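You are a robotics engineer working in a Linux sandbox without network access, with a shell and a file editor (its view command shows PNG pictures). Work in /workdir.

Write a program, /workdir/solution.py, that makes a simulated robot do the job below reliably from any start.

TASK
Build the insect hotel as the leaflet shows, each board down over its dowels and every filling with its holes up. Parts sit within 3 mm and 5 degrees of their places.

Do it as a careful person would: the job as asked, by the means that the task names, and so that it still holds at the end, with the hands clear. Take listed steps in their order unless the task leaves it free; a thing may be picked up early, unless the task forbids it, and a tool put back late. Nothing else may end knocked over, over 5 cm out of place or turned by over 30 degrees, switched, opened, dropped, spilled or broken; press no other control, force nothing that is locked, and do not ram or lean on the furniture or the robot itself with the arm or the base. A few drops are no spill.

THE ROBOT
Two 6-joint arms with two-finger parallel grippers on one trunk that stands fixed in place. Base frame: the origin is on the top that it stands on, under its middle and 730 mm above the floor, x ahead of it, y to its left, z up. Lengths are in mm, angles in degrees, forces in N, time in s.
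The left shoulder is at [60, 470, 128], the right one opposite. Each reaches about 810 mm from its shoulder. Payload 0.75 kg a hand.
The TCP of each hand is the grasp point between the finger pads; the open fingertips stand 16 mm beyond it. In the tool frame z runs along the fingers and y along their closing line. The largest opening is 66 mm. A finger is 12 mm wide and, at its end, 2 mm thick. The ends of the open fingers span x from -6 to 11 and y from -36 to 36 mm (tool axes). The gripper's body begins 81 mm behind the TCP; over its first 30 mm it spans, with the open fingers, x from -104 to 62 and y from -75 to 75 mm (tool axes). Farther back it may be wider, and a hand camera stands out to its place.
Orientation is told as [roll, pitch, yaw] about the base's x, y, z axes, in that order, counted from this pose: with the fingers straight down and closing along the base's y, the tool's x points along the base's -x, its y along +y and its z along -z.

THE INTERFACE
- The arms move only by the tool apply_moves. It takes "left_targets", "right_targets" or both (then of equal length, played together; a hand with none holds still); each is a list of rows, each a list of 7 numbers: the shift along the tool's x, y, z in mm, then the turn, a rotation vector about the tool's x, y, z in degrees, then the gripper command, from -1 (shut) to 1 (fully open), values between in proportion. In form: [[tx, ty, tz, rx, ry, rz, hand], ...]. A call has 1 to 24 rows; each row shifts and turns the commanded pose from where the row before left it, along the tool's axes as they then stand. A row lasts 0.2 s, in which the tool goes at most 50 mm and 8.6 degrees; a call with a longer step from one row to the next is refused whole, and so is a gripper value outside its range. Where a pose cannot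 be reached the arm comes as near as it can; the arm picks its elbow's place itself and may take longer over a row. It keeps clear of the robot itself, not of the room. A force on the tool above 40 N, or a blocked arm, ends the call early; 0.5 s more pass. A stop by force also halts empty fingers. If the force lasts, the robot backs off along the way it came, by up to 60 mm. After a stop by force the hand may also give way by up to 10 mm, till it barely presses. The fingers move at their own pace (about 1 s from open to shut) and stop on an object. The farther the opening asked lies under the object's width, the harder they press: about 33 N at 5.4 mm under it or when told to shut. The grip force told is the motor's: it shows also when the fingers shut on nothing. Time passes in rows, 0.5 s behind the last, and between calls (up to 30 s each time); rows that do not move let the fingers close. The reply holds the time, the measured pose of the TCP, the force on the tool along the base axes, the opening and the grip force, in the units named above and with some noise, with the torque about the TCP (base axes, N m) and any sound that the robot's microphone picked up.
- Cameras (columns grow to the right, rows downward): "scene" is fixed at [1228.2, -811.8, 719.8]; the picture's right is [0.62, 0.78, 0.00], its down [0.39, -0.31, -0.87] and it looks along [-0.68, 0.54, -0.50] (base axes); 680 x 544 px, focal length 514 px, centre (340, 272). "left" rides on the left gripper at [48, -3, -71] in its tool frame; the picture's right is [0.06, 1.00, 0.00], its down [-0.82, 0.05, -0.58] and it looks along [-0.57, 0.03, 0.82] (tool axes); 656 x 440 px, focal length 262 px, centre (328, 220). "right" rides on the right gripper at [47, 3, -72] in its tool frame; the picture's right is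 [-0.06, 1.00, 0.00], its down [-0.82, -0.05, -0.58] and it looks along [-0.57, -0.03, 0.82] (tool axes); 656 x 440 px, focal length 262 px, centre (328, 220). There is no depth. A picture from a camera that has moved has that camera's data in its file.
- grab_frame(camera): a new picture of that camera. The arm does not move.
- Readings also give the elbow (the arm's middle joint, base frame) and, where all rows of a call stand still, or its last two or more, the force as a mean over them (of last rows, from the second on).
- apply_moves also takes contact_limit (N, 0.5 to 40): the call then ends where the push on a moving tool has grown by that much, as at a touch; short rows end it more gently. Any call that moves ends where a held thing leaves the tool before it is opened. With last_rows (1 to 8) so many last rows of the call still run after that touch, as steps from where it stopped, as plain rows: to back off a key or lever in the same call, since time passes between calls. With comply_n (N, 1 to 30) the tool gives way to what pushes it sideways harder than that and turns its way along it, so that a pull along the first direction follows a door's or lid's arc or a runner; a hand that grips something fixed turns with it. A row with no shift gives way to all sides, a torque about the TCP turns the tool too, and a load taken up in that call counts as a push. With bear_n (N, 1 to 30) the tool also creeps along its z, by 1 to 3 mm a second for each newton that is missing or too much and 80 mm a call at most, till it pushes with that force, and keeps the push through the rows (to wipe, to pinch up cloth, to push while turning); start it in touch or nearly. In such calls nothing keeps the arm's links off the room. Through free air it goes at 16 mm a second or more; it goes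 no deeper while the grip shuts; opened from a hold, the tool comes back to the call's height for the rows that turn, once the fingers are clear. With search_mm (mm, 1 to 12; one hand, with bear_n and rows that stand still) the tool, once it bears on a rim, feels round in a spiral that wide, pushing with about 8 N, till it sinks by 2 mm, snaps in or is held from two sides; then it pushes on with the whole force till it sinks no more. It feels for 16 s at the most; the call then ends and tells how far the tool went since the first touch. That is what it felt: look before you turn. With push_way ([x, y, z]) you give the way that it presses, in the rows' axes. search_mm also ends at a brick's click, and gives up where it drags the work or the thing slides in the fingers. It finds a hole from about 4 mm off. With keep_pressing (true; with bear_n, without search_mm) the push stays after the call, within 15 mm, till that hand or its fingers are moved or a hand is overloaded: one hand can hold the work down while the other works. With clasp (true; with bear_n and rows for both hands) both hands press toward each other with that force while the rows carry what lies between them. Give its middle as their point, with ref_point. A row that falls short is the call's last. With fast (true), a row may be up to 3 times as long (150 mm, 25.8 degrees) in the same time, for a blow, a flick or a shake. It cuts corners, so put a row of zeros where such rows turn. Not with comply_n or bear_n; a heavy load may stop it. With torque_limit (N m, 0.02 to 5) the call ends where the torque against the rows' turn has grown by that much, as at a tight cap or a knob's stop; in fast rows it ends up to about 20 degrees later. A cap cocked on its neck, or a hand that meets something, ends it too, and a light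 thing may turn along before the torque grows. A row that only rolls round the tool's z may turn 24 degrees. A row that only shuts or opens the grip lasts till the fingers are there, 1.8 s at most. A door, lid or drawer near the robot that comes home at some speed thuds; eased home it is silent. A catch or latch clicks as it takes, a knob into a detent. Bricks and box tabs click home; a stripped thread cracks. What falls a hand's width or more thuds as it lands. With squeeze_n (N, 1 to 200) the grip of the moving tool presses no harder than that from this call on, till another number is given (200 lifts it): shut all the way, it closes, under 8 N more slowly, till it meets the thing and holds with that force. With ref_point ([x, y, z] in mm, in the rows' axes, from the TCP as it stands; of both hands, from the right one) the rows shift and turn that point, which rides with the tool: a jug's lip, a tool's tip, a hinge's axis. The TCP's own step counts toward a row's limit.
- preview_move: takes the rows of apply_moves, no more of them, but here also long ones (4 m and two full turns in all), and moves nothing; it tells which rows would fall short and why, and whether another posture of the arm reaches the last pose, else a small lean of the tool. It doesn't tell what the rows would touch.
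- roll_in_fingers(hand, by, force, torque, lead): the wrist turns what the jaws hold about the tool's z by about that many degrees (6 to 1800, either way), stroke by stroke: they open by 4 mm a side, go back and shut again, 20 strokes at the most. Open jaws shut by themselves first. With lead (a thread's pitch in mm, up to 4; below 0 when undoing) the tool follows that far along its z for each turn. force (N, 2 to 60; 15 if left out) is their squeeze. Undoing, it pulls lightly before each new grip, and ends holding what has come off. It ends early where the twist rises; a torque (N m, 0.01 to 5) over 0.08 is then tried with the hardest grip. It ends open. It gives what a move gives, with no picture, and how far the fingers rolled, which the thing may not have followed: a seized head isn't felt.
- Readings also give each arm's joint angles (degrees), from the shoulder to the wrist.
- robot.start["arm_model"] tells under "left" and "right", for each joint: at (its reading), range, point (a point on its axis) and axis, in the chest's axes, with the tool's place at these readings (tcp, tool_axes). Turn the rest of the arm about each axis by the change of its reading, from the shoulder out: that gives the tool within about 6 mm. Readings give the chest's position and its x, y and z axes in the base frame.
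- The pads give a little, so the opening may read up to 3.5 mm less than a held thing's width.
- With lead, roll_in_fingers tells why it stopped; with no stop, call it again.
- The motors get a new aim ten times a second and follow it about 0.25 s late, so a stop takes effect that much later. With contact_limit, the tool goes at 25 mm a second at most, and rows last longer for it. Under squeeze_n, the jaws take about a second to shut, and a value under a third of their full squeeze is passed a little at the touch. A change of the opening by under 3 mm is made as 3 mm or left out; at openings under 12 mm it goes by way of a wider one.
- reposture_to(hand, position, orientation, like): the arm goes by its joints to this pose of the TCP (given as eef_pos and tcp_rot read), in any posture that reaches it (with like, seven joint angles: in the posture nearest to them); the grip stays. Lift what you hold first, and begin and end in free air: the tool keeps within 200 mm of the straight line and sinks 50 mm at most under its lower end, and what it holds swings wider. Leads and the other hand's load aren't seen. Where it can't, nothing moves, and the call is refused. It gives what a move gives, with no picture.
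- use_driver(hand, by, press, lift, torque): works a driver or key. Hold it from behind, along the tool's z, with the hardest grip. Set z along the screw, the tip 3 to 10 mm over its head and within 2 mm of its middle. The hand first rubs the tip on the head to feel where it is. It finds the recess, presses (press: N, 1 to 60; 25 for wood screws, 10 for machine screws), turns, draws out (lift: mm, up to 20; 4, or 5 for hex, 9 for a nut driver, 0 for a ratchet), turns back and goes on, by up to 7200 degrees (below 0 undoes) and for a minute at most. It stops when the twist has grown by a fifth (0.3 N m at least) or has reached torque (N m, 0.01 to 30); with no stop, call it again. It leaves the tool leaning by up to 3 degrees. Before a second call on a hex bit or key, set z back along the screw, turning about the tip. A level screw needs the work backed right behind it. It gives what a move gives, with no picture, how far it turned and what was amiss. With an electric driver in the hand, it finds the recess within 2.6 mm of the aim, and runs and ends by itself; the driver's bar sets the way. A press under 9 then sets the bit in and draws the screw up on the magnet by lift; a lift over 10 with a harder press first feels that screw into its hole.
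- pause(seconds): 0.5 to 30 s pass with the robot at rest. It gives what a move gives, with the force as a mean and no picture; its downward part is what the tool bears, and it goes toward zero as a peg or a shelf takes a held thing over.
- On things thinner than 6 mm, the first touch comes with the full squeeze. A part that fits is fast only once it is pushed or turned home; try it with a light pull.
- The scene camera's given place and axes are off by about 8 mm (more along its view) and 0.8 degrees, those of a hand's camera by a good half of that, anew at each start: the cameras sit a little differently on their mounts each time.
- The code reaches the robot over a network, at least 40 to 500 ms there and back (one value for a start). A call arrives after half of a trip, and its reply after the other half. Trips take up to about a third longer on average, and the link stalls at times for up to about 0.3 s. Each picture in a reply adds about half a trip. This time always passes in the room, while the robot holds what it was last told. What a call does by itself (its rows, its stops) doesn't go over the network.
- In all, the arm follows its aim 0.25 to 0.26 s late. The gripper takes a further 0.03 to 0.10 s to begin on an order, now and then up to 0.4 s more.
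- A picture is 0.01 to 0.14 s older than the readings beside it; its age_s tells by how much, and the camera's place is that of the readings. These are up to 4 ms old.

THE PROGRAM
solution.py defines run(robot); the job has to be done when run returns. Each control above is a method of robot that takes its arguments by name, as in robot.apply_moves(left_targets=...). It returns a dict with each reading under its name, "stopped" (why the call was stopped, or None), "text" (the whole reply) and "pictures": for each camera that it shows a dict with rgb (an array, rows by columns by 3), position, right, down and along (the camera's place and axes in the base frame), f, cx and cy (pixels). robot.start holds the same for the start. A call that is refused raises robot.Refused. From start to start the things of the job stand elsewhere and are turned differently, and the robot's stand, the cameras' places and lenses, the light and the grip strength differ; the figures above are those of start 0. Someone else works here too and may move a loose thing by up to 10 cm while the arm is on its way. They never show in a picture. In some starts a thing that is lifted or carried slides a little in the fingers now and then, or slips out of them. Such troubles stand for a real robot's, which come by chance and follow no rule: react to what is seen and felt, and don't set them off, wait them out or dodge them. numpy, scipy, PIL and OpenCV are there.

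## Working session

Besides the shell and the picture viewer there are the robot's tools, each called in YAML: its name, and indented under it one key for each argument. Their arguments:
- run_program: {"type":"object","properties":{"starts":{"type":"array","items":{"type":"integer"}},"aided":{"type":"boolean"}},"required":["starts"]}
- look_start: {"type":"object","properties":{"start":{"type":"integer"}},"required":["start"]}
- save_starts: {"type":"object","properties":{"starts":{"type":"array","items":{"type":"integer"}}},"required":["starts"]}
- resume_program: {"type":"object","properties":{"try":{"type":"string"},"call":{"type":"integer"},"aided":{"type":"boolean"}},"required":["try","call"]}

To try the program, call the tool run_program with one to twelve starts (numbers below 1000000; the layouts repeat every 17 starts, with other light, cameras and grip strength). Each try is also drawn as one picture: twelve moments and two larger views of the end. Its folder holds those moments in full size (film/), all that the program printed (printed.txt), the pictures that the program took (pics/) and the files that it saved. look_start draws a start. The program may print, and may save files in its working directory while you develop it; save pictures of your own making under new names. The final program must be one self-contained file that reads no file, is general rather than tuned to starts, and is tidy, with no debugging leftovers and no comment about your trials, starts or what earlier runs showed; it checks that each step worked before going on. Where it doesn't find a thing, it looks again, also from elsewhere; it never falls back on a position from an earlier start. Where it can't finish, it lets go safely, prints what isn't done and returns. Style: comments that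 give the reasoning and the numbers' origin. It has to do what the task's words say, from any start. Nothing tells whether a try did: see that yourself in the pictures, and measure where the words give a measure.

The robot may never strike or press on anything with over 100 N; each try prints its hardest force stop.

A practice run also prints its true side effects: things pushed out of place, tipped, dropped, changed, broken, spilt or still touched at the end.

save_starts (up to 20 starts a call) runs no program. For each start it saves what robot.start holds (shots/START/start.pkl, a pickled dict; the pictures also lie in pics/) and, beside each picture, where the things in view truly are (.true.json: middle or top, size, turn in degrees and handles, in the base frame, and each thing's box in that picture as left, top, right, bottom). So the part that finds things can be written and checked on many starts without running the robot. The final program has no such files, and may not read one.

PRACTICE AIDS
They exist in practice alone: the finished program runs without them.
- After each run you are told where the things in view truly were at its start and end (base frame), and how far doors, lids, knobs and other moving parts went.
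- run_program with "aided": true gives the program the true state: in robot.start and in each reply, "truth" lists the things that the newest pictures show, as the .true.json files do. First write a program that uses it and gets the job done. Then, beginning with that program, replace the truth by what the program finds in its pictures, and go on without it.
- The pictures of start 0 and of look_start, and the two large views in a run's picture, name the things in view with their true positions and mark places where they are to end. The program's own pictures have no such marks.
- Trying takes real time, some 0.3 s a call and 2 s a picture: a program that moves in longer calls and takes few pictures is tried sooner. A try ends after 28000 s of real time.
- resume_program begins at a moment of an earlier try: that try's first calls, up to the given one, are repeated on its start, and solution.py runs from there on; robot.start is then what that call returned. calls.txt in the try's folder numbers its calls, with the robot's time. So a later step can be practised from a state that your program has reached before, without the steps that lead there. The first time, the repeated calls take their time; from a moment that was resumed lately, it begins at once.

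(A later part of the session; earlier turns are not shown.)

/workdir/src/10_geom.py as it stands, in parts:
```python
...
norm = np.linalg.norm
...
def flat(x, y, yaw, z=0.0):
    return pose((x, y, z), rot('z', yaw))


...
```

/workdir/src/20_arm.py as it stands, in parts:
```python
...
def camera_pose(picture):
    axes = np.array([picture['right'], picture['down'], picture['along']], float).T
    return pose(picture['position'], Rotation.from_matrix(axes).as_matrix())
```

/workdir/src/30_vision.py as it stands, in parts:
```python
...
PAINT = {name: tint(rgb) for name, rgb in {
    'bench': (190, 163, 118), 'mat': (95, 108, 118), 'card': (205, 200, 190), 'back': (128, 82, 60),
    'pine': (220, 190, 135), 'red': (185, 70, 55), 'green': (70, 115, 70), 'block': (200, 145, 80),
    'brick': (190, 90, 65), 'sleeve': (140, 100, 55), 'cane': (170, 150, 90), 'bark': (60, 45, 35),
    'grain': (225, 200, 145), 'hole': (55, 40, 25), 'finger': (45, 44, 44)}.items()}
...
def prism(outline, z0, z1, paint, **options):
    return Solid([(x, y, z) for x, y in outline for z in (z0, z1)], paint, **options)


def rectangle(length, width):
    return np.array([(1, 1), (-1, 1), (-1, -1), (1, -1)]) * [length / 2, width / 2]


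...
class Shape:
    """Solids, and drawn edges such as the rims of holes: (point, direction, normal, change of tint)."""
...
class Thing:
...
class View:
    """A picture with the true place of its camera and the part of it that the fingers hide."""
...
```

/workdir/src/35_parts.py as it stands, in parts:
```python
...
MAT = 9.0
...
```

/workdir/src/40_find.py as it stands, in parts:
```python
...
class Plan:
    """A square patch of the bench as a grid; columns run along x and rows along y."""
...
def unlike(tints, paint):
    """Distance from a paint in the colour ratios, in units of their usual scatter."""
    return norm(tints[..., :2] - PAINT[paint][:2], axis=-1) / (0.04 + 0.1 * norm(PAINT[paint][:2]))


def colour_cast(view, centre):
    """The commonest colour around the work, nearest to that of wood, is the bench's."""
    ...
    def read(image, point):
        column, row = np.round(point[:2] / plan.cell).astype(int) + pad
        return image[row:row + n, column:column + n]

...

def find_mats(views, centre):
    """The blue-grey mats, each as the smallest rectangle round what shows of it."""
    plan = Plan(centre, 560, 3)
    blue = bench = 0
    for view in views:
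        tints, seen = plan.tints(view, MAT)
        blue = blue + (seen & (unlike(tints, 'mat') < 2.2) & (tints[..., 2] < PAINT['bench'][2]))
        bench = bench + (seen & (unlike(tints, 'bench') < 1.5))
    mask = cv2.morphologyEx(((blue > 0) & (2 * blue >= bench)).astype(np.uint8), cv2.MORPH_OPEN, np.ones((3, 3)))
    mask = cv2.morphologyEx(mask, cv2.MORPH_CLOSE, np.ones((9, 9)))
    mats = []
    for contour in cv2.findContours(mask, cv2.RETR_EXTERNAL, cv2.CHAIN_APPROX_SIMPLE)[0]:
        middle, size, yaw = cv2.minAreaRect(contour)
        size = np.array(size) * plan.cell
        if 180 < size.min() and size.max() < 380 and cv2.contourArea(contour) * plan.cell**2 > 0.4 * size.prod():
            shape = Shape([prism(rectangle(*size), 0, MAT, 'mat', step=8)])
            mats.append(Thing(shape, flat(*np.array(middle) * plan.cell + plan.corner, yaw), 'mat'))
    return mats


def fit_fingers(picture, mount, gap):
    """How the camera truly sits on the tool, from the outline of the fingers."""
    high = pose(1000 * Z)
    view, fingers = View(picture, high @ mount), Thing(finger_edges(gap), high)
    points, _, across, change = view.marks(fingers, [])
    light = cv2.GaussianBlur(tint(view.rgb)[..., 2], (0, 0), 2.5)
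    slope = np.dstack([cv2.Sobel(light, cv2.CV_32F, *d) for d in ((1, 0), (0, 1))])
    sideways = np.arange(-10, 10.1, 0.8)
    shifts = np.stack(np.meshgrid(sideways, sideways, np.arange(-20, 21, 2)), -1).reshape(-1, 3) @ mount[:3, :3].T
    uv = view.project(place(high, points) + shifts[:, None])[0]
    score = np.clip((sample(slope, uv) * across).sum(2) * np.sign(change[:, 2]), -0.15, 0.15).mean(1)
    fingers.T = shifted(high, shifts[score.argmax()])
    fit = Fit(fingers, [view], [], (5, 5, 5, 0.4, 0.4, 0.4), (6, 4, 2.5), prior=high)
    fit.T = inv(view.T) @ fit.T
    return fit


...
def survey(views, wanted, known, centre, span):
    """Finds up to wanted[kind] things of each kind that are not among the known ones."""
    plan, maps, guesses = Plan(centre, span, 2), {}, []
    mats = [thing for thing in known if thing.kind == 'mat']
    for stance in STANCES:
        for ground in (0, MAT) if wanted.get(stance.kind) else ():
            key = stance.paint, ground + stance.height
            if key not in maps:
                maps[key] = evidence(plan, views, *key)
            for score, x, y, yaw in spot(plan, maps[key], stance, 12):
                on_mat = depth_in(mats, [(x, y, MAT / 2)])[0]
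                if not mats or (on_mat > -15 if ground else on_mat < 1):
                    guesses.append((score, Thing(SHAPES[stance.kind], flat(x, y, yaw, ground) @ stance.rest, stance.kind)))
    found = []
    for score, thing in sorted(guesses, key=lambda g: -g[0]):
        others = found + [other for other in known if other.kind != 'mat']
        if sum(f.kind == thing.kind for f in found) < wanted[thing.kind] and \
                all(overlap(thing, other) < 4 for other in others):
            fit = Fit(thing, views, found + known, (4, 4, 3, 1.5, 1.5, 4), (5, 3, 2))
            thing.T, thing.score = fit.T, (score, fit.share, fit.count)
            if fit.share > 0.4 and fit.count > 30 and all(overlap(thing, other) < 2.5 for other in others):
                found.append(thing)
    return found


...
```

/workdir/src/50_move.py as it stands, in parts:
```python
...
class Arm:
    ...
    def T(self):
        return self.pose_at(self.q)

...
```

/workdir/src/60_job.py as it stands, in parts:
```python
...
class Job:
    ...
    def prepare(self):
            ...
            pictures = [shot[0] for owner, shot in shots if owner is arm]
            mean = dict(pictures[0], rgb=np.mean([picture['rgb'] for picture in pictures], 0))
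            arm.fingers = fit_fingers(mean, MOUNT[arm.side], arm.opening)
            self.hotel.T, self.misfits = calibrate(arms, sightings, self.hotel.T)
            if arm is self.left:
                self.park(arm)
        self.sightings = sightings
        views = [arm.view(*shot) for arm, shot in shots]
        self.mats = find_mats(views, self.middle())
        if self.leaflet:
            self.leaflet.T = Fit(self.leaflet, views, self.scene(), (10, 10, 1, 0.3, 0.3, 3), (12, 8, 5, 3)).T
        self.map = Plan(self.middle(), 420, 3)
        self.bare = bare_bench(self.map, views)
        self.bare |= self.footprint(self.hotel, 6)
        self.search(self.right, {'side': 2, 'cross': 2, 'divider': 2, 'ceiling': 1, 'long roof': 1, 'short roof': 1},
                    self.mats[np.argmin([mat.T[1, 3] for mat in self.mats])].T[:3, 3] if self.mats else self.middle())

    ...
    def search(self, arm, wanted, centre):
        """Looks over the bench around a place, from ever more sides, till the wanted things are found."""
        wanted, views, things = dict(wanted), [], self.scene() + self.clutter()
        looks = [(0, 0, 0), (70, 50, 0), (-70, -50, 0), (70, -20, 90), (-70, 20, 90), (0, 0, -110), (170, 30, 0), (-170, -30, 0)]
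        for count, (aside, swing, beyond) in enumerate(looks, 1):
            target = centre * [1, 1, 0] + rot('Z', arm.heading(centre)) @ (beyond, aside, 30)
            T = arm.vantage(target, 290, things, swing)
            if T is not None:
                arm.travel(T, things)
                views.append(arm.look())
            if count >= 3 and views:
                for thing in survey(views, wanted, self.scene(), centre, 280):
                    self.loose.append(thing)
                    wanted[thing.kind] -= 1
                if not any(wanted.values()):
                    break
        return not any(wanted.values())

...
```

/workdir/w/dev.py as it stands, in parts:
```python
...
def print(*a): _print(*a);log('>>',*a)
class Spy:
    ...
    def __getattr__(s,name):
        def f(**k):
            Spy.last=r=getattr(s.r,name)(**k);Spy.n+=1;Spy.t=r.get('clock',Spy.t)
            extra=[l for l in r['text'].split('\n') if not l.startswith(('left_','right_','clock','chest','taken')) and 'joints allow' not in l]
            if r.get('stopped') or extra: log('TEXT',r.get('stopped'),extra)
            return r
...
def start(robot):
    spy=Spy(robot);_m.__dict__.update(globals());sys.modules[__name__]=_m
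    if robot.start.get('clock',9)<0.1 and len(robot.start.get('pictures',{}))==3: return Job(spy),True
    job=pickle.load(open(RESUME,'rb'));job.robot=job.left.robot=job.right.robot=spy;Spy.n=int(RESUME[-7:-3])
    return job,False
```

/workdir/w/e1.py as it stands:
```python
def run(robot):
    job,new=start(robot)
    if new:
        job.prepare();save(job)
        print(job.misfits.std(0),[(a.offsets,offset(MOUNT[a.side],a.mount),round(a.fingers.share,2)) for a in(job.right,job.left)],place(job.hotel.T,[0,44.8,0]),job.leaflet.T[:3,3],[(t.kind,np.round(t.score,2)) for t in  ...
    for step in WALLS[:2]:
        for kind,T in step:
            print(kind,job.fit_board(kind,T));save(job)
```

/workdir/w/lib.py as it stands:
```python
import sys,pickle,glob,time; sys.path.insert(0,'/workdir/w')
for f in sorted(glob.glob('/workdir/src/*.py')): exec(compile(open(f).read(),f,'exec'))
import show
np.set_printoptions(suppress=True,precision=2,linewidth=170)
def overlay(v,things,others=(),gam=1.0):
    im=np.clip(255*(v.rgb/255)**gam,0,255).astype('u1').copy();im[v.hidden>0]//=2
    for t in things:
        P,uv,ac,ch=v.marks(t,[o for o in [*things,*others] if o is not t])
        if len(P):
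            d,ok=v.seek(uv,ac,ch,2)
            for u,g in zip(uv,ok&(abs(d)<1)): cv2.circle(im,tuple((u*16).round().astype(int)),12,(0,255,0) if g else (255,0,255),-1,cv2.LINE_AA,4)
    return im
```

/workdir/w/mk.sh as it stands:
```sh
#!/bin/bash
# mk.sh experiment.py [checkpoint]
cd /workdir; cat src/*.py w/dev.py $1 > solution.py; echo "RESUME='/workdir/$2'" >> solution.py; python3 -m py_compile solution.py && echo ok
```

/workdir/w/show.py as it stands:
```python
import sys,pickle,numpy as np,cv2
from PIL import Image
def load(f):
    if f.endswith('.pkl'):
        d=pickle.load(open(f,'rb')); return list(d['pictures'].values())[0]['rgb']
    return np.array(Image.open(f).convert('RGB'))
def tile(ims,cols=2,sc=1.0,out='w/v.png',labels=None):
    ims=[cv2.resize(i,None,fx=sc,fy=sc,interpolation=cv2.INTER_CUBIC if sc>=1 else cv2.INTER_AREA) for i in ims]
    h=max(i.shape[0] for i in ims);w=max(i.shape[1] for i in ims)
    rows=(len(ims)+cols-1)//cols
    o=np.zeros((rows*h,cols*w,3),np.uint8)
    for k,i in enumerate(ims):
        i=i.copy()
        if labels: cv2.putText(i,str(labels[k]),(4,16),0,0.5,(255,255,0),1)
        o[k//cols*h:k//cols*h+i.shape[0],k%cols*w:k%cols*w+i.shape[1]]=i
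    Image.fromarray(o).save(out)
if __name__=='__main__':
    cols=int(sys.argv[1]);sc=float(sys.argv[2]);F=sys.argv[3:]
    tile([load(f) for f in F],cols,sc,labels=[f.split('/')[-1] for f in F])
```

View /workdir/start0/pics/000_scene.png

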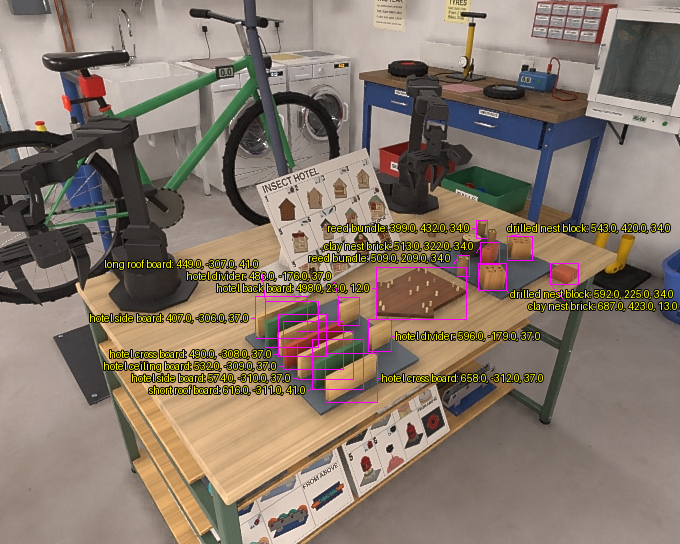

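```bash
cd /workdir; ls runs runs/011_start2 runs/011_start2/pics; cat runs/011_start2/log.txt | cut -c1-200 | head -60; python3 - <<'E'
import json
for s in (2,1):
    d=json.load(open(f'shots/{s}/pics/000_scene.true.json')) if True else None
    print(type(d))
    L=d if isinstance(d,list) else d.get('things',d)
    for t in L: print(t)
    break
E
```

```text
runs:
002_start1
003_start0
004_start0
005_start0
006_start1
006_start2
007_start2
008_start2
009_start2
010_start2
011_start2

runs/011_start2:
calls.txt
ck0046.pk
film
film.png
log.txt
ov
pics
printed.txt
shots.pk
solution.py

runs/011_start2/pics:
000_left.json
000_left.png
000_right.json
000_right.png
000_scene.json
000_scene.png
004_right.json
004_right.png
009_left.json
009_left.png
012_scene.json
012_scene.png
015_left.json
015_left.png
017_left.json
017_left.png
020_left.json
020_left.png
022_left.json
022_left.png
027_right.json
027_right.png
029_right.json
029_right.png
032_right.json
032_right.png
034_right.json
034_right.png
037_right.json
037_right.png
039_right.json
039_right.png
042_right.json
042_right.png
044_right.json
044_right.png
047_right.json
047_right.png
049_right.json
049_right.png
052_right.json
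052_right.png
055_right.json
055_right.png
058_right.json
058_right.png
061_right.json
061_right.png
[1 2s] TEXT None ["right joints allow a turn about the tool's z of: [170.0, -170.0]"]
[1 2s] r rise 7 [ 396. -471.  326.] err [ 0.4 -0.1 -3.5 -0.   0.7  0. ] dq [-2 33 33  0  5 -2] F [-6.5  0.3 -5.8] op 66.1 
[2 6s] TEXT None ["right joints allow a turn about the tool's z of: [170.0, -170.0]"]
[2 6s] r travel 9 [ 319. -156.  328.] err [ 0.5  3.1 -3.6 -1.2 -0.5 -0.3] dq [  77   88  -57 -130   30   50] F [-6.9 -9.2 -8.7] op 66.1 
[4 10s] TEXT None ["right joints allow a turn about the tool's z of: [170.0, -170.0]"]
[4 10s] r travel 12 [ 384. -559.  328.] err [ 0.8 -2.7 -3.6  1.8 -0.5  0.8] dq [-144    8   66  189  -68 -158] F [ 7.8 -3.   5.2] op 66.1 
[5 13s] TEXT None ["left joints allow a turn about the tool's z of: [210.0, -130.0]"]
[5 13s] l rise 6 [376. 185. 326.] err [ 0.8 -0.5 -3.7  0.4  0.5 -0. ] dq [ 4 39 18 -4  7  2] F [-6.7  6.  -7.4] op 66.1 
[6 16s] TEXT None ["left joints allow a turn about the tool's z of: [170.0, -170.0]"]
[6 16s] l travel 8 [315. 160. 333.] err [-3.   0.9  1.4  0.3 -0.2 -0.3] dq [-44 -49  47  45  11   8] F [ 7.1 -8.1  7.4] op 66.1 
[8 20s] TEXT None ["left joints allow a turn about the tool's z of: [170.0, -170.0]"]
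[8 20s] l travel 12 [384. 558. 325.] err [ 0.7  1.2 -6.1 -2.1 -0.1 -0.2] dq [ 134    6  122 -214  -83   88] F [7.6 1.2 4.5] op 66.1 
[10 27s] TEXT None ["left joints allow a turn about the tool's z of: [230.0, -120.0]"]
[10 27s] l travel 15 [265.  64. 210.] err [  5.   -0.7 -15.4   2.3  -0.3   0.6] dq [  2 194  12 122   0 -52] F [-0.5 -0.3  2.3] op 66.1 
[11 27s] fit 0011_1 hotel [-1.2  0.3 -0.9 -0.4  0.3  0. ] 691 0.91
[12 30s] TEXT None ["left joints allow a turn about the tool's z of: [250.0, -90.0]"]
[12 30s] l travel 4 [256.  51. 139.] err [-1.5  0.9  3.5 -0.3 -0.4 -0.3] dq [-27 -68  43  37 -11 -13] F [ 1.4 -7.9 -0.2] op 66.1 
[13 30s] fit 0013_2 hotel [-2.1  1.  -1.3 -0.4  0.3 -0. ] 588 0.91
[14 36s] TEXT None ["left joints allow a turn about the tool's z of: [90.0, -250.0]"]
[14 36s] l travel 20 [374. 136. 140.] err [ 0.6  0.5  4.5 -1.  -0.1  0.6] dq [ 36 -70  42 -84 -41  17] F [ 1.5 -1.2 -1.3] op 66.1 
[15 36s] fit 0015_3 hotel [-1.5 -1.1 -0.4 -0.3  0.3  0.3] 610 0.73
[16 38s] TEXT None ["left joints allow a turn about the tool's z of: [120.0, -220.0]"]
[16 38s] l travel 4 [358. 137. 222.] err [ 1.8 -0.4 -3.9  0.5  0.7 -0.3] dq [ 21  98 -69 -19  68  45] F [ 0.8  1.1 -3.4] op 66.1 
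[17 38s] fit 0017_4 hotel [-1.3 -1.1 -0.4  0.   0.2  0.1] 716 0.82
[18 44s] TEXT None ["left joints allow a turn about the tool's z of: [170.0, -170.0]"]
[18 44s] l travel 18 [382. 558. 330.] err [-1.2  1.9 -1.3 -1.   0.1 -0.1] dq [ 88   0  29 -95   5  61] F [ 0.9  0.3 -3.4] op 66.1 
[19 49s] TEXT None ["right joints allow a turn about the tool's z of: [220.0, -120.0]"]
[19 49s] r travel 18 [370. -49. 204.] err [  4.    2.  -12.9  -1.6   0.5  -0.2] dq [   4  215 -129  -62   69   21] F [-6.5 -8.5 -4.2] op 66.1 
[20 49s] fit 0020_5 hotel [ 3.5  2.5 -1.   0.  -0.3 -0.4] 631 0.92
[21 52s] TEXT None ["right joints allow a turn about the tool's z of: [240.0, -100.0]"]
[21 52s] r travel 4 [385. -48. 127.] err [ 2.8 -3.3 -0.4 -0.2  0.1 -0.5] dq [-45  -5  14  -8  10   9] F [7.2 9.  1.2] op 66.1 
[22 52s] fit 0022_6 hotel [ 4.5  2.9 -0.8  0.5 -0.3 -0.7] 558 0.9
[23 56s] TEXT None ["right joints allow a turn about the tool's z of: [140.0, -210.0]"]
[23 56s] r travel 13 [274. -58. 129.] err [-1.2 -0.2  3.4  0.4 -0.7  0.5] dq [ 20 -63  40 -43 -45 -13] F [ 3.4  7.6 -0.4] op 66.1 
[24 56s] fit 0024_7 hotel [ 6.   2.3 -2.7 -0.2 -0.7 -0.8] 583 0.9
[25 59s] TEXT None ["right joints allow a turn about the tool's z of: [100.0, -250.0]"]
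[25 59s] r travel 6 [263.  28. 123.] err [-0.5 -0.9 -5.  -0.8 -0.3 -0.5] dq [ 24  62  -2 -60  45  67] F [-1.  -9.5 -1.5] op 66.1 
[26 59s] fit 0026_8 hotel [ 5.6  3.5 -2.9 -0.7 -0.4 -0.4] 572 0.91
[27 62s] TEXT None ["right joints allow a turn about the tool's z of: [120.0, -220.0]"]
[27 62s] r travel 3 [266.  15. 216.] err [ 0.9  0.8 -1.3 -0.1  0.9  0.3] dq [ -39   72 -108   88   72  -57] F [-4.  -9.4 -5.1] op 66.1 
[28 62s] fit 0028_9 hotel [ 3.8  3.7 -2.4 -0.5 -0.2 -0.2] 681 0.89
[29 66s] TEXT None ["right joints allow a turn about the tool's z of: [200.0, -140.0]"]
[29 66s] r travel 12 [ 287. -107.  132.] err [ 0.8 -0.5  5.2  1.  -0.5 -0.2] dq [-19 -79  32  52 -63 -39] F [ 2.4  7.2 -1.2] op 66.1 
[30 66s] fit 0030_0 hotel [ 6.9  2.1 -3.2  0.  -0.8 -1. ] 582 0.89
[31 71s] TEXT None ["right joints allow a turn about the tool's z of: [170.0, -170.0]"]
[31 71s] r travel 9 [450.  45. 180.] err [ 0.7  0.5 -8.3 -1.1  0.4 -0. ] dq [  8 100 -58 -42  66  16] F [-8.3 -9.7 -2.6] op 66.1 
[33 74s] TEXT None ["right joints allow a turn about the tool's z of: [190.0, -150.0]"]
[33 74s] r travel 3 [440.  59. 188.] err [-0.9  0.4  0.4  0.1  0.4  0. ] dq [ -1   7 -21  31  32   8] F [-7.9 -9.3 -3.8] op 66.1 
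[35 77s] TEXT None ["right joints allow a turn about the tool's z of: [150.0, -190.0]"]
[35 77s] r travel 6 [466.  43. 187.] err [-0.1  0.8 -0.7 -0.2 -0.3  0.2] dq [ 11   9   3 -31 -18  -7] F [-5.1 -7.9 -1.8] op 66.1 
[37 81s] TEXT None ["right joints allow a turn about the tool's z of: [160.0, -180.0]"]
[37 81s] r travel 3 [392.  91. 239.] err [-2.3  0.9 -1.6 -0.1  0.2  0.3] dq [19 -6 34 11 -7 -6] F [ -6.5 -12.7  -4.9] op 66.1 
[39 87s] TEXT None ["right joints allow a turn about the tool's z of: [210.0, -130.0]"]
[39 87s] r travel 8 [ 539. -133.  298.] err [ 1.3 -5.  -2.6  1.   1.  -0.3] dq [-96 -56 172 158 -56 -52] F [5.3 3.8 0.7] op 66.1 
[41 92s] TEXT None ["right joints allow a turn about the tool's z of: [170.0, -170.0]"]
[41 92s] r travel 7 [435.  22. 170.] err [ 3.2  1.9 -1.  -0.7 -1.5 -0.1] dq [  39   64  -76 -194  -19   67] F [1.7 1.2 2.7] op 66.1 
[43 98s] TEXT None ["right joints allow a turn about the tool's z of: [180.0, -160.0]"]
[43 98s] r travel 4 [369. 115. 190.] err [-0.8 -0.2  1.6  0.1  0.1 -0.1] dq [  4 -13  -8   3  21  20] F [ -5.9 -11.2  -1.9] op 66.1 
[45 104s] TEXT None ["right joints allow a turn about the tool's z of: [160.0, -180.0]"]
[45 104s] r travel 6 [543. -14. 186.] err [ 3.5 -2.4 -2.2 -0.1  0.5 -0.2] dq [ -49   67 -100   59   77  -49] F [-9.1 -9.1 -2.6] op 66.1 
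<class 'dict'>
{'name': 'hotel back board', 'centre': [369.0, 51.0, 12.0], 'size': [196.0, 246.0, 24.0], 'yaw': -49.0, 'tilt': 0, 'foot_top_z': [0.0, 24.0], 'box': [333, 231, 452, 333]}
{'name': 'hotel side board', 'centre': [198.0, -256.0, 37.0], 'size': [131.0, 12.0, 55.0], 'yaw': 39.0, 'tilt': 0, 'foot_top_z': [9.0, 64.0], 'box': [265, 161, 290, 214]}
{'name': 'hotel side board', 'centre': [92.0, -126.0, 37.0], 'size': [131.0, 12.0, 55.0], 'yaw': 39.0, 'tilt': 0, 'foot_top_z': [9.0, 64.0], 'box': [338, 145, 366, 199]}
{'name': 'hotel cross board', 'centre': [145.0, -191.0, 37.0], 'size': [118.0, 12.0, 55.0], 'yaw': 39.0, 'tilt': 0, 'foot_top_z': [9.0, 64.0], 'box': [303, 155, 327, 206]}
{'name': 'hotel cross board', 'centre': [251.0, -321.0, 37.0], 'size': [118.0, 12.0, 55.0], 'yaw': 39.0, 'tilt': 0, 'foot_top_z': [9.0, 64.0], 'box': [228, 171, 250, 225]}
{'name': 'hotel divider', 'centre': [312.0, -187.0, 37.0], 'size': [52.0, 12.0, 55.0], 'yaw': 39.0, 'tilt': 0, 'foot_top_z': [9.0, 64.0], 'box': [280, 208, 296, 247]}
{'name': 'hotel divider', 'centre': [242.0, -101.0, 37.0], 'size': [52.0, 12.0, 55.0], 'yaw': 39.0, 'tilt': 0, 'foot_top_z': [9.0, 64.0], 'box': [333, 195, 348, 233]}
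{'name': 'hotel ceiling board', 'centre': [171.0, -224.0, 37.0], 'size': [144.0, 12.0, 55.0], 'yaw': 39.0, 'tilt': 0, 'foot_top_z': [9.0, 64.0], 'box': [283, 155, 311, 214]}
{'name': 'long roof board', 'centre': [118.0, -159.0, 41.0], 'size': [130.0, 12.0, 64.0], 'yaw': 39.0, 'tilt': 0, 'foot_top_z': [9.0, 73.0], 'box': [320, 146, 347, 203]}
{'name': 'short roof board', 'centre': [225.0, -289.0, 41.0], 'size': [117.0, 12.0, 64.0], 'yaw': 39.0, 'tilt': 0, 'foot_top_z': [9.0, 73.0], 'box': [246, 163, 270, 220]}
{'name': 'drilled nest block', 'centre': [664.0, 65.0, 31.0], 'size': [53.0, 53.0, 50.0], 'yaw': 88.0, 'tilt': 9, 'foot_top_z': [0.0, 61.0], 'box': [336, 384, 385, 440]}
{'name': 'drilled nest block', 'centre': [684.0, 277.0, 34.0], 'size': [53.0, 53.0, 50.0], 'yaw': 162.0, 'tilt': 0, 'foot_top_z': [9.0, 59.0], 'box': [480, 431, 539, 499]}
{'name': 'clay nest brick', 'centre': [722.0, 216.0, 34.0], 'size': [53.0, 26.0, 50.0], 'yaw': 46.0, 'tilt': 0, 'foot_top_z': [9.0, 59.0], 'box': [437, 447, 481, 506]}
{'name': 'clay nest brick', 'centre': [546.0, 301.0, 34.0], 'size': [53.0, 26.0, 50.0], 'yaw': 130.0, 'tilt': 0, 'foot_top_z': [9.0, 59.0], 'box': [513, 365, 559, 408]}
{'name': 'reed bundle', 'centre': [686.0, 165.0, 34.0], 'size': [26.0, 26.0, 50.0], 'yaw': -79.0, 'tilt': 0, 'foot_top_z': [9.0, 59.0], 'box': [415, 424, 438, 460]}
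{'name': 'reed bundle', 'centre': [563.0, 16.0, 25.0], 'size': [26.0, 26.0, 50.0], 'yaw': 170.0, 'tilt': 0, 'foot_top_z': [0.0, 50.0], 'box': [341, 337, 358, 369]}
```

```bash
cd /workdir; python3 w/show.py 3 0.7 runs/011_start2/pics/012_scene.png runs/011_start2/pics/004_right.png runs/011_start2/pics/009_left.png shots/{1,4,6,7,9,13}/pics/000_scene.png
```

```text
(no output)
```

View /workdir/w/v.png

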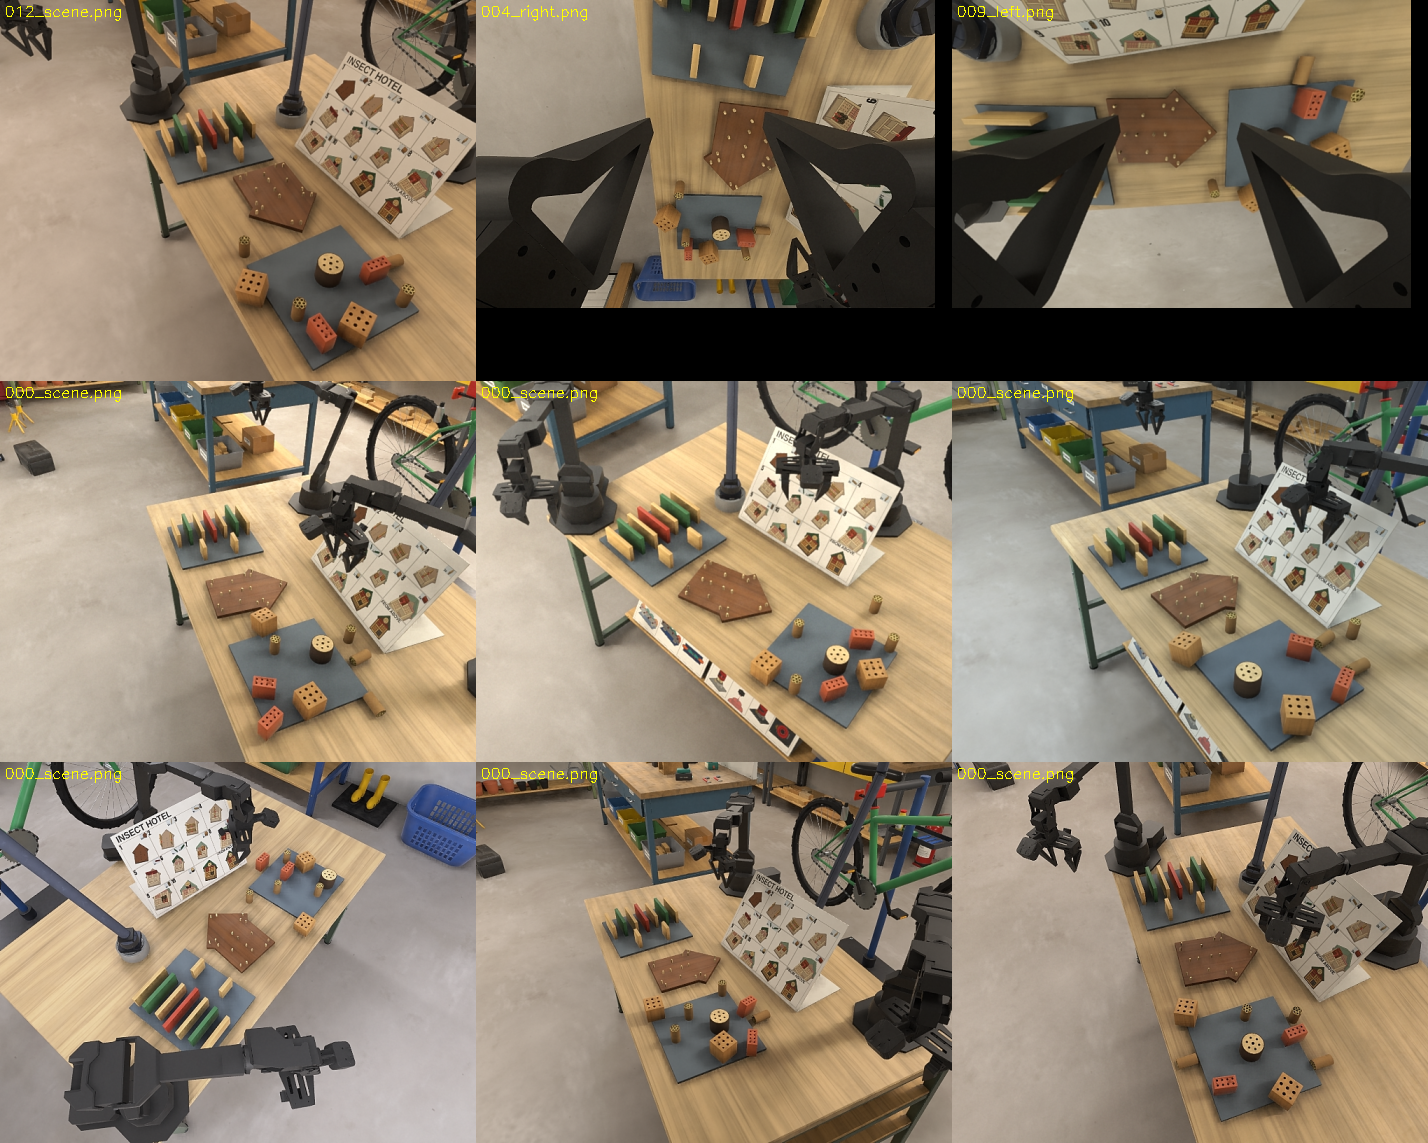

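```bash
cd /workdir; python3 - <<'E'
import re
p='src/40_find.py';s=open(p).read()
a=s.index('def find_mats');b=s.index('def fit_fingers')
s=s[:a]+'''def mat_mask(plan, views):
    """The cells that show a blue-grey mat."""
    blue = bench = 0
    for view in views:
        tints, seen = plan.tints(view, MAT)
        blue = blue + (seen & (unlike(tints, 'mat') < 2.2) & (tints[..., 2] < PAINT['bench'][2]))
        bench = bench + (seen & (unlike(tints, 'bench') < 1.5))
    return cv2.morphologyEx(((blue > 0) & (2 * blue >= bench)).astype(np.uint8), cv2.MORPH_OPEN, np.ones((3, 3)))


def spot_mats(views, centre):
    """Roughly where the two mats lie, from the robot's right to its left."""
    plan = Plan(centre, 560, 5)
    share = cv2.GaussianBlur(np.float32(mat_mask(plan, views)), (0, 0), 16)
    share[norm(plan.xy - centre[:2], axis=2) > 450] = 0
    places = []
    for _ in range(2):
        places.append(np.r_[plan.xy[np.unravel_index(share.argmax(), share.shape)], 0])
        share[norm(plan.xy - places[-1][:2], axis=2) < 350] = -1
    return sorted(places, key=lambda p: p[1])


def find_mat(views, centre):
    """A mat, as the smallest rectangle round what shows of it."""
    plan = Plan(centre, 260, 2)
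    mask = mat_mask(plan, views)
    _, labels, stats, _ = cv2.connectedComponentsWithStats(cv2.morphologyEx(mask, cv2.MORPH_CLOSE, np.ones((15, 15))))
    if len(stats) < 2:
        return None
    cells = plan.xy[labels == 1 + stats[1:, cv2.CC_STAT_AREA].argmax()]
    middle, size, yaw = cv2.minAreaRect(cells.astype(np.float32))
    if min(size) < 100:
        return None
    return Thing(Shape([prism(rectangle(*size), 0, MAT, 'mat', step=8)]), flat(*middle, yaw), 'mat')


'''+s[b:]
s=s.replace("fit.share > 0.4 and fit.count > 30","fit.share > 0.55 and fit.count > 30")
open(p,'w').write(s)
p='src/60_job.py';s=open(p).read()
s=s.replace("        self.mats = find_mats(views, self.middle())\n","        self.places = spot_mats(views + [room], self.middle())\n")
s=s.replace('''1, 'short roof': 1},
                    self.mats[np.argmin([mat.T[1, 3] for mat in self.mats])].T[:3, 3] if self.mats else self.middle())''','''1, 'short roof': 1},
                    self.places[0])''')
s=s.replace('''            if count >= 3 and views:
''','''            if count >= 3 and views:
                mat = find_mat(views, centre)
                if mat:
                    self.mats = [other for other in self.mats if norm(other.T[:3, 3] - mat.T[:3, 3]) > 200] + [mat]
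''')
open(p,'w').write(s)
E
cat > w/t1.py <<'E'
exec(open('/workdir/w/lib.py').read())
import json
for s in [0,1,2,3,4,6,7,8,9,10,11,12,13,14,15,16]:
    d=pickle.load(open(f'shots/{s}/start.pkl','rb'));p=d['pictures']['scene']
    L=json.load(open(f'shots/{s}/pics/000_scene.true.json'));L=L if isinstance(L,list) else list(L.values())[0] if 'things' not in L else L['things']
    H=np.array([t['centre'] for t in L if 'back' in t['name']][0])
    R=np.mean([t['centre'] for t in L if 'board' in t['name'] and 'back' not in t['name']],0)
    F=np.mean([t['centre'] for t in L if 'nest' in t['name'] or 'reed' in t['name']],0)
    v=View(p,camera_pose(p));v.balance=colour_cast(v,H)
    pl=spot_mats([v],H);print(s,(pl[0]-R)[:2].round(),(pl[1]-F)[:2].round(),H,R.round(),F.round())
E
python3 w/t1.py
```

```text
0 [ 71. 112.] [22. -0.] [498.  23.  12.] [ 532. -309.   38.] [540. 338.  30.]
1 [134. 136.] [-21. -33.] [515. -78.  12.] [ 531. -424.   38.] [541. 240.  30.]
2 [88. 60.] [-70.  23.] [369.  51.  12.] [ 171. -224.   38.] [644. 173.  32.]
3 [ 42. 139.] [-74. -11.] [ 509. -101.   12.] [ 532. -425.   38.] [558. 225.  29.]
4 [97. 58.] [-51.  -9.] [403.  -2.  12.] [ 151. -235.   38.] [644. 207.  34.]
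6 [ 52. 141.] [34. -2.] [537. -46.  12.] [ 570. -357.   38.] [548. 271.  28.]
7 [86. 79.] [ 5. -6.] [333.  17.  12.] [ 157. -242.   38.] [573. 203.  32.]
8 [112.  96.] [ 7. 32.] [377. -12.  12.] [ 150. -248.   38.] [600. 186.  30.]
9 [ 16. 143.] [34.  7.] [510. -11.  12.] [ 579. -349.   38.] [566. 277.  34.]
10 [  7. -62.] [ 19. -39.] [581. -27.  12.] [ 579. -370.   38.] [572. 287.  32.]
11 [92. 69.] [-51.  38.] [401. -26.  12.] [ 169. -225.   38.] [627. 201.  30.]
12 [27. 99.] [ 15. -19.] [523. -50.  12.] [ 571. -354.   38.] [593. 274.  32.]
13 [115.  64.] [-19.  26.] [355.  24.  12.] [ 135. -245.   38.] [614. 182.  30.]
14 [ 3. 98.] [ -38. -102.] [604.  32.  12.] [ 531. -301.   38.] [567. 379.  32.]
15 [ 24. 131.] [-6. -1.] [542.  34.  12.] [ 533. -322.   38.] [488. 355.  27.]
16 [ 90. 115.] [-61.   6.] [461. -55.  12.] [ 531. -385.   38.] [597. 214.  30.]
```

```bash
cd /workdir; python3 - <<'E'
p='src/40_find.py';s=open(p).read()
s=s.replace('''    share = cv2.GaussianBlur(np.float32(mat_mask(plan, views)), (0, 0), 16)
''','''    share = np.float32(mat_mask(plan, views))
    for view in views:
        # The boards hide much of their mat, so the green of the roof boards counts for it too.
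        tints, seen = plan.tints(view, 40)
        share += 3 / len(views) * (seen & (unlike(tints, 'green') < 2.2))
    share = cv2.GaussianBlur(share, (0, 0), 20)
''')
open(p,'w').write(s)
E
python3 w/t1.py | cut -c1-32
```

```text
0 [-24.   2.] [  8. -16.] [498. 
1 [-31.  26.] [-26. -28.] [515. 
2 [38. 55.] [-70.  28.] [369.  5
3 [-28.  34.] [-69.  -1.] [ 509.
4 [22. 33.] [-46.   1.] [403.  -
6 [27. 81.] [40.  3.] [537. -46.
7 [16. 59.] [-0. -1.] [333.  17.
8 [57. 81.] [ 2. 36.] [377. -12.
9 [-14.  98.] [24.  2.] [510. -1
10 [-43.  -2.] [  9. -44.] [581.
11 [37. 49.] [-51.  33.] [401. -
12 [-3. 39.] [ 10. -19.] [523. -
13 [70. 64.] [-19.  26.] [355.  
14 [-7. 48.] [-38. -97.] [604.  
15 [-1. 61.] [-1. -6.] [542.  34
16 [35. 55.] [-51.   6.] [461. -
```

```bash
cd /workdir; sed -i "s/if not l.startswith(('left_','right_','clock','chest','taken')) and 'joints allow' not in l/if not l.startswith(('left_','right_','clock','chest','taken')) and 'joints allow' not in l/" w/dev.py; w/mk.sh w/e1.py
```

```text
ok
```

run_program:
  starts: [2]
  aided: true

```text
start 2: the program ran to its end; ended at 327 s after 162 calls; force stops 0; side effects: none; picture: runs/012_start2/film.png
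truly, at the start (base frame, mm): hotel back board middle [369.0, 51.0, 12.0], turned -49.0 degrees; hotel side board middle [198.0, -256.0, 37.0], turned 39.0 degrees; hotel side board middle [92.0, -126.0, 37.0], turned 39.0 degrees; hotel cross board middle [145.0, -191.0, 37.0], turned 39.0 degrees; hotel cross board middle [251.0, -321.0, 37.0], turned 39.0 degrees; hotel divider middle [312.0, -187.0, 37.0], turned 39.0 degrees; hotel divider middle [242.0, -101.0, 37.0], turned 39.0 degrees; hotel ceiling board middle [171.0, -224.0, 37.0], turned 39.0 degrees; long roof board middle [118.0, -159.0, 41.0], turned 39.0 degrees; short roof board middle [225.0, -289.0, 41.0], turned 39.0 degrees; drilled nest block middle [664.0, 65.0, 31.0], turned 88.0 degrees; drilled nest block middle [684.0, 277.0, 34.0], turned 162.0 degrees; clay nest brick middle [722.0, 216.0, 34.0], turned 46.0 degrees; clay nest brick middle [546.0, 301.0, 34.0], turned 130.0 degrees; reed bundle middle [686.0, 165.0, 34.0], turned -79.0 degrees; reed bundle middle [563.0, 16.0, 25.0], turned 170.0 degrees
truly, at the end (base frame, mm): hotel back board middle [368.0, 51.0, 12.0], turned -49.0 degrees; hotel side board middle [198.0, -256.0, 37.0], turned 39.0 degrees; hotel side board middle [332.0, 24.0, 48.0], turned 131.0 degrees; hotel cross board middle [285.0, -22.0, 40.0], turned 131.0 degrees; hotel cross board middle [257.0, 99.0, 6.0], turned 41.0 degrees; hotel divider middle [312.0, -187.0, 37.0], turned 39.0 degrees; hotel divider middle [242.0, -101.0, 37.0], turned 39.0 degrees; hotel ceiling board middle [171.0, -224.0, 37.0], turned 39.0 degrees; long roof board middle [118.0, -159.0, 41.0], turned 39.0 degrees; short roof board middle [225.0, -289.0, 41.0], turned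 39.0 degrees; drilled nest block middle [664.0, 65.0, 31.0], turned 88.0 degrees; drilled nest block middle [684.0, 277.0, 34.0], turned 162.0 degrees; clay nest brick middle [722.0, 216.0, 34.0], turned 46.0 degrees; clay nest brick middle [546.0, 301.0, 34.0], turned 130.0 degrees; reed bundle middle [686.0, 165.0, 34.0], turned -79.0 degrees; reed bundle middle [563.0, 16.0, 25.0], turned 170.0 degrees
[0.9 1.  0.9 1.  1.5 0.7] [(array([-0.7, -0.3,  0.1,  3.4,  1.1, -0.6]), array([ -1.3,   2.9, -10.4,  -0.4,   0.1,  -0.4]), np.float64(1.0)), (array([ 0.4, -0.6,  1. , -0.1,  1.9,  2.7]), array([ 1. ,  0.7, -4.5,  0.2,  0.1, -0.2]), np.float64(1.0))] [361.9  54.4   0. ] [264.3 200.9   2.5] [('cross', array([  0.4,   1. , 219. ])), ('divider', array([  0.4,   0.9, 231. ])), ('divider', array([  0.4,   0.7, 229. ])), ('long roof', array([  0.3,   0.8, 219. ])), ('cross', array([  0.3,   0.9, 164. ])), ('ceiling', array([  0.2,   1. , 259. ])), ('short roof', array([  0.2,   0.9, 165. ])), ('side', array([  0.3,   0.6, 294. ]))]
seated [ 5.4  3.2 14.5  0.5 -1.7  0.5] [-0.3  1.1 17.5]
seated [ 3.9  2.2 12.  -0.9 -1.   0.4] [-0.3  1.1 17.5]
pushed 4 [ 3.7  1.9 11.7 -0.9 -1.   0.5] [ 0.8  0.  16. ]
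pushed 8 [ 3.6  1.5 10.2 -0.7 -0.9  0.5] [ 2.7  2.8 21.5]
result [-0.1  1.9  2.7 -2.3 -7.  -0.4] 0.3227848101265823
side True
side False
seated [-0.6 -0.5 -0.8  0.3 -0.  -0.2] [0.9 0.5 9.6]
seated [ 0.3 -0.1 -0.6  0.3 -0.1  0. ] [0.9 0.5 9.6]
pushed 4 [ 0.2 -0.3 -1.2  0.3 -0.1  0.2] [ 1.7  2.5 18.3]
pushed 8 [-1.7  0.5 -5.7  0.3  1.   0.8] [-3.1  1.5 19. ]
result [ 0.   0.3 -1.2 -0.   0.7  0.2] 0.8412698412698413
cross True
seated [-1.7 -2.3  5.7 -0.6 -0.3 -0.3] [ 3.  -1.8  9.9]
seated [ 0.3 -0.2  7.1  0.2 -2.   0.1] [ 3.  -1.8  9.9]
pushed 4 [-1.3 -0.4  4.4  0.4 -1.6  0.2] [ 5.4  4.9 19. ]
pushed 8 [-2.4  0.5  1.3  0.5 -0.9  0.9] [-0.6  2.7 20.9]
result [ 0.4 -0.   6.5 -1.  -4.8  0.1] 0.925
cross True
```

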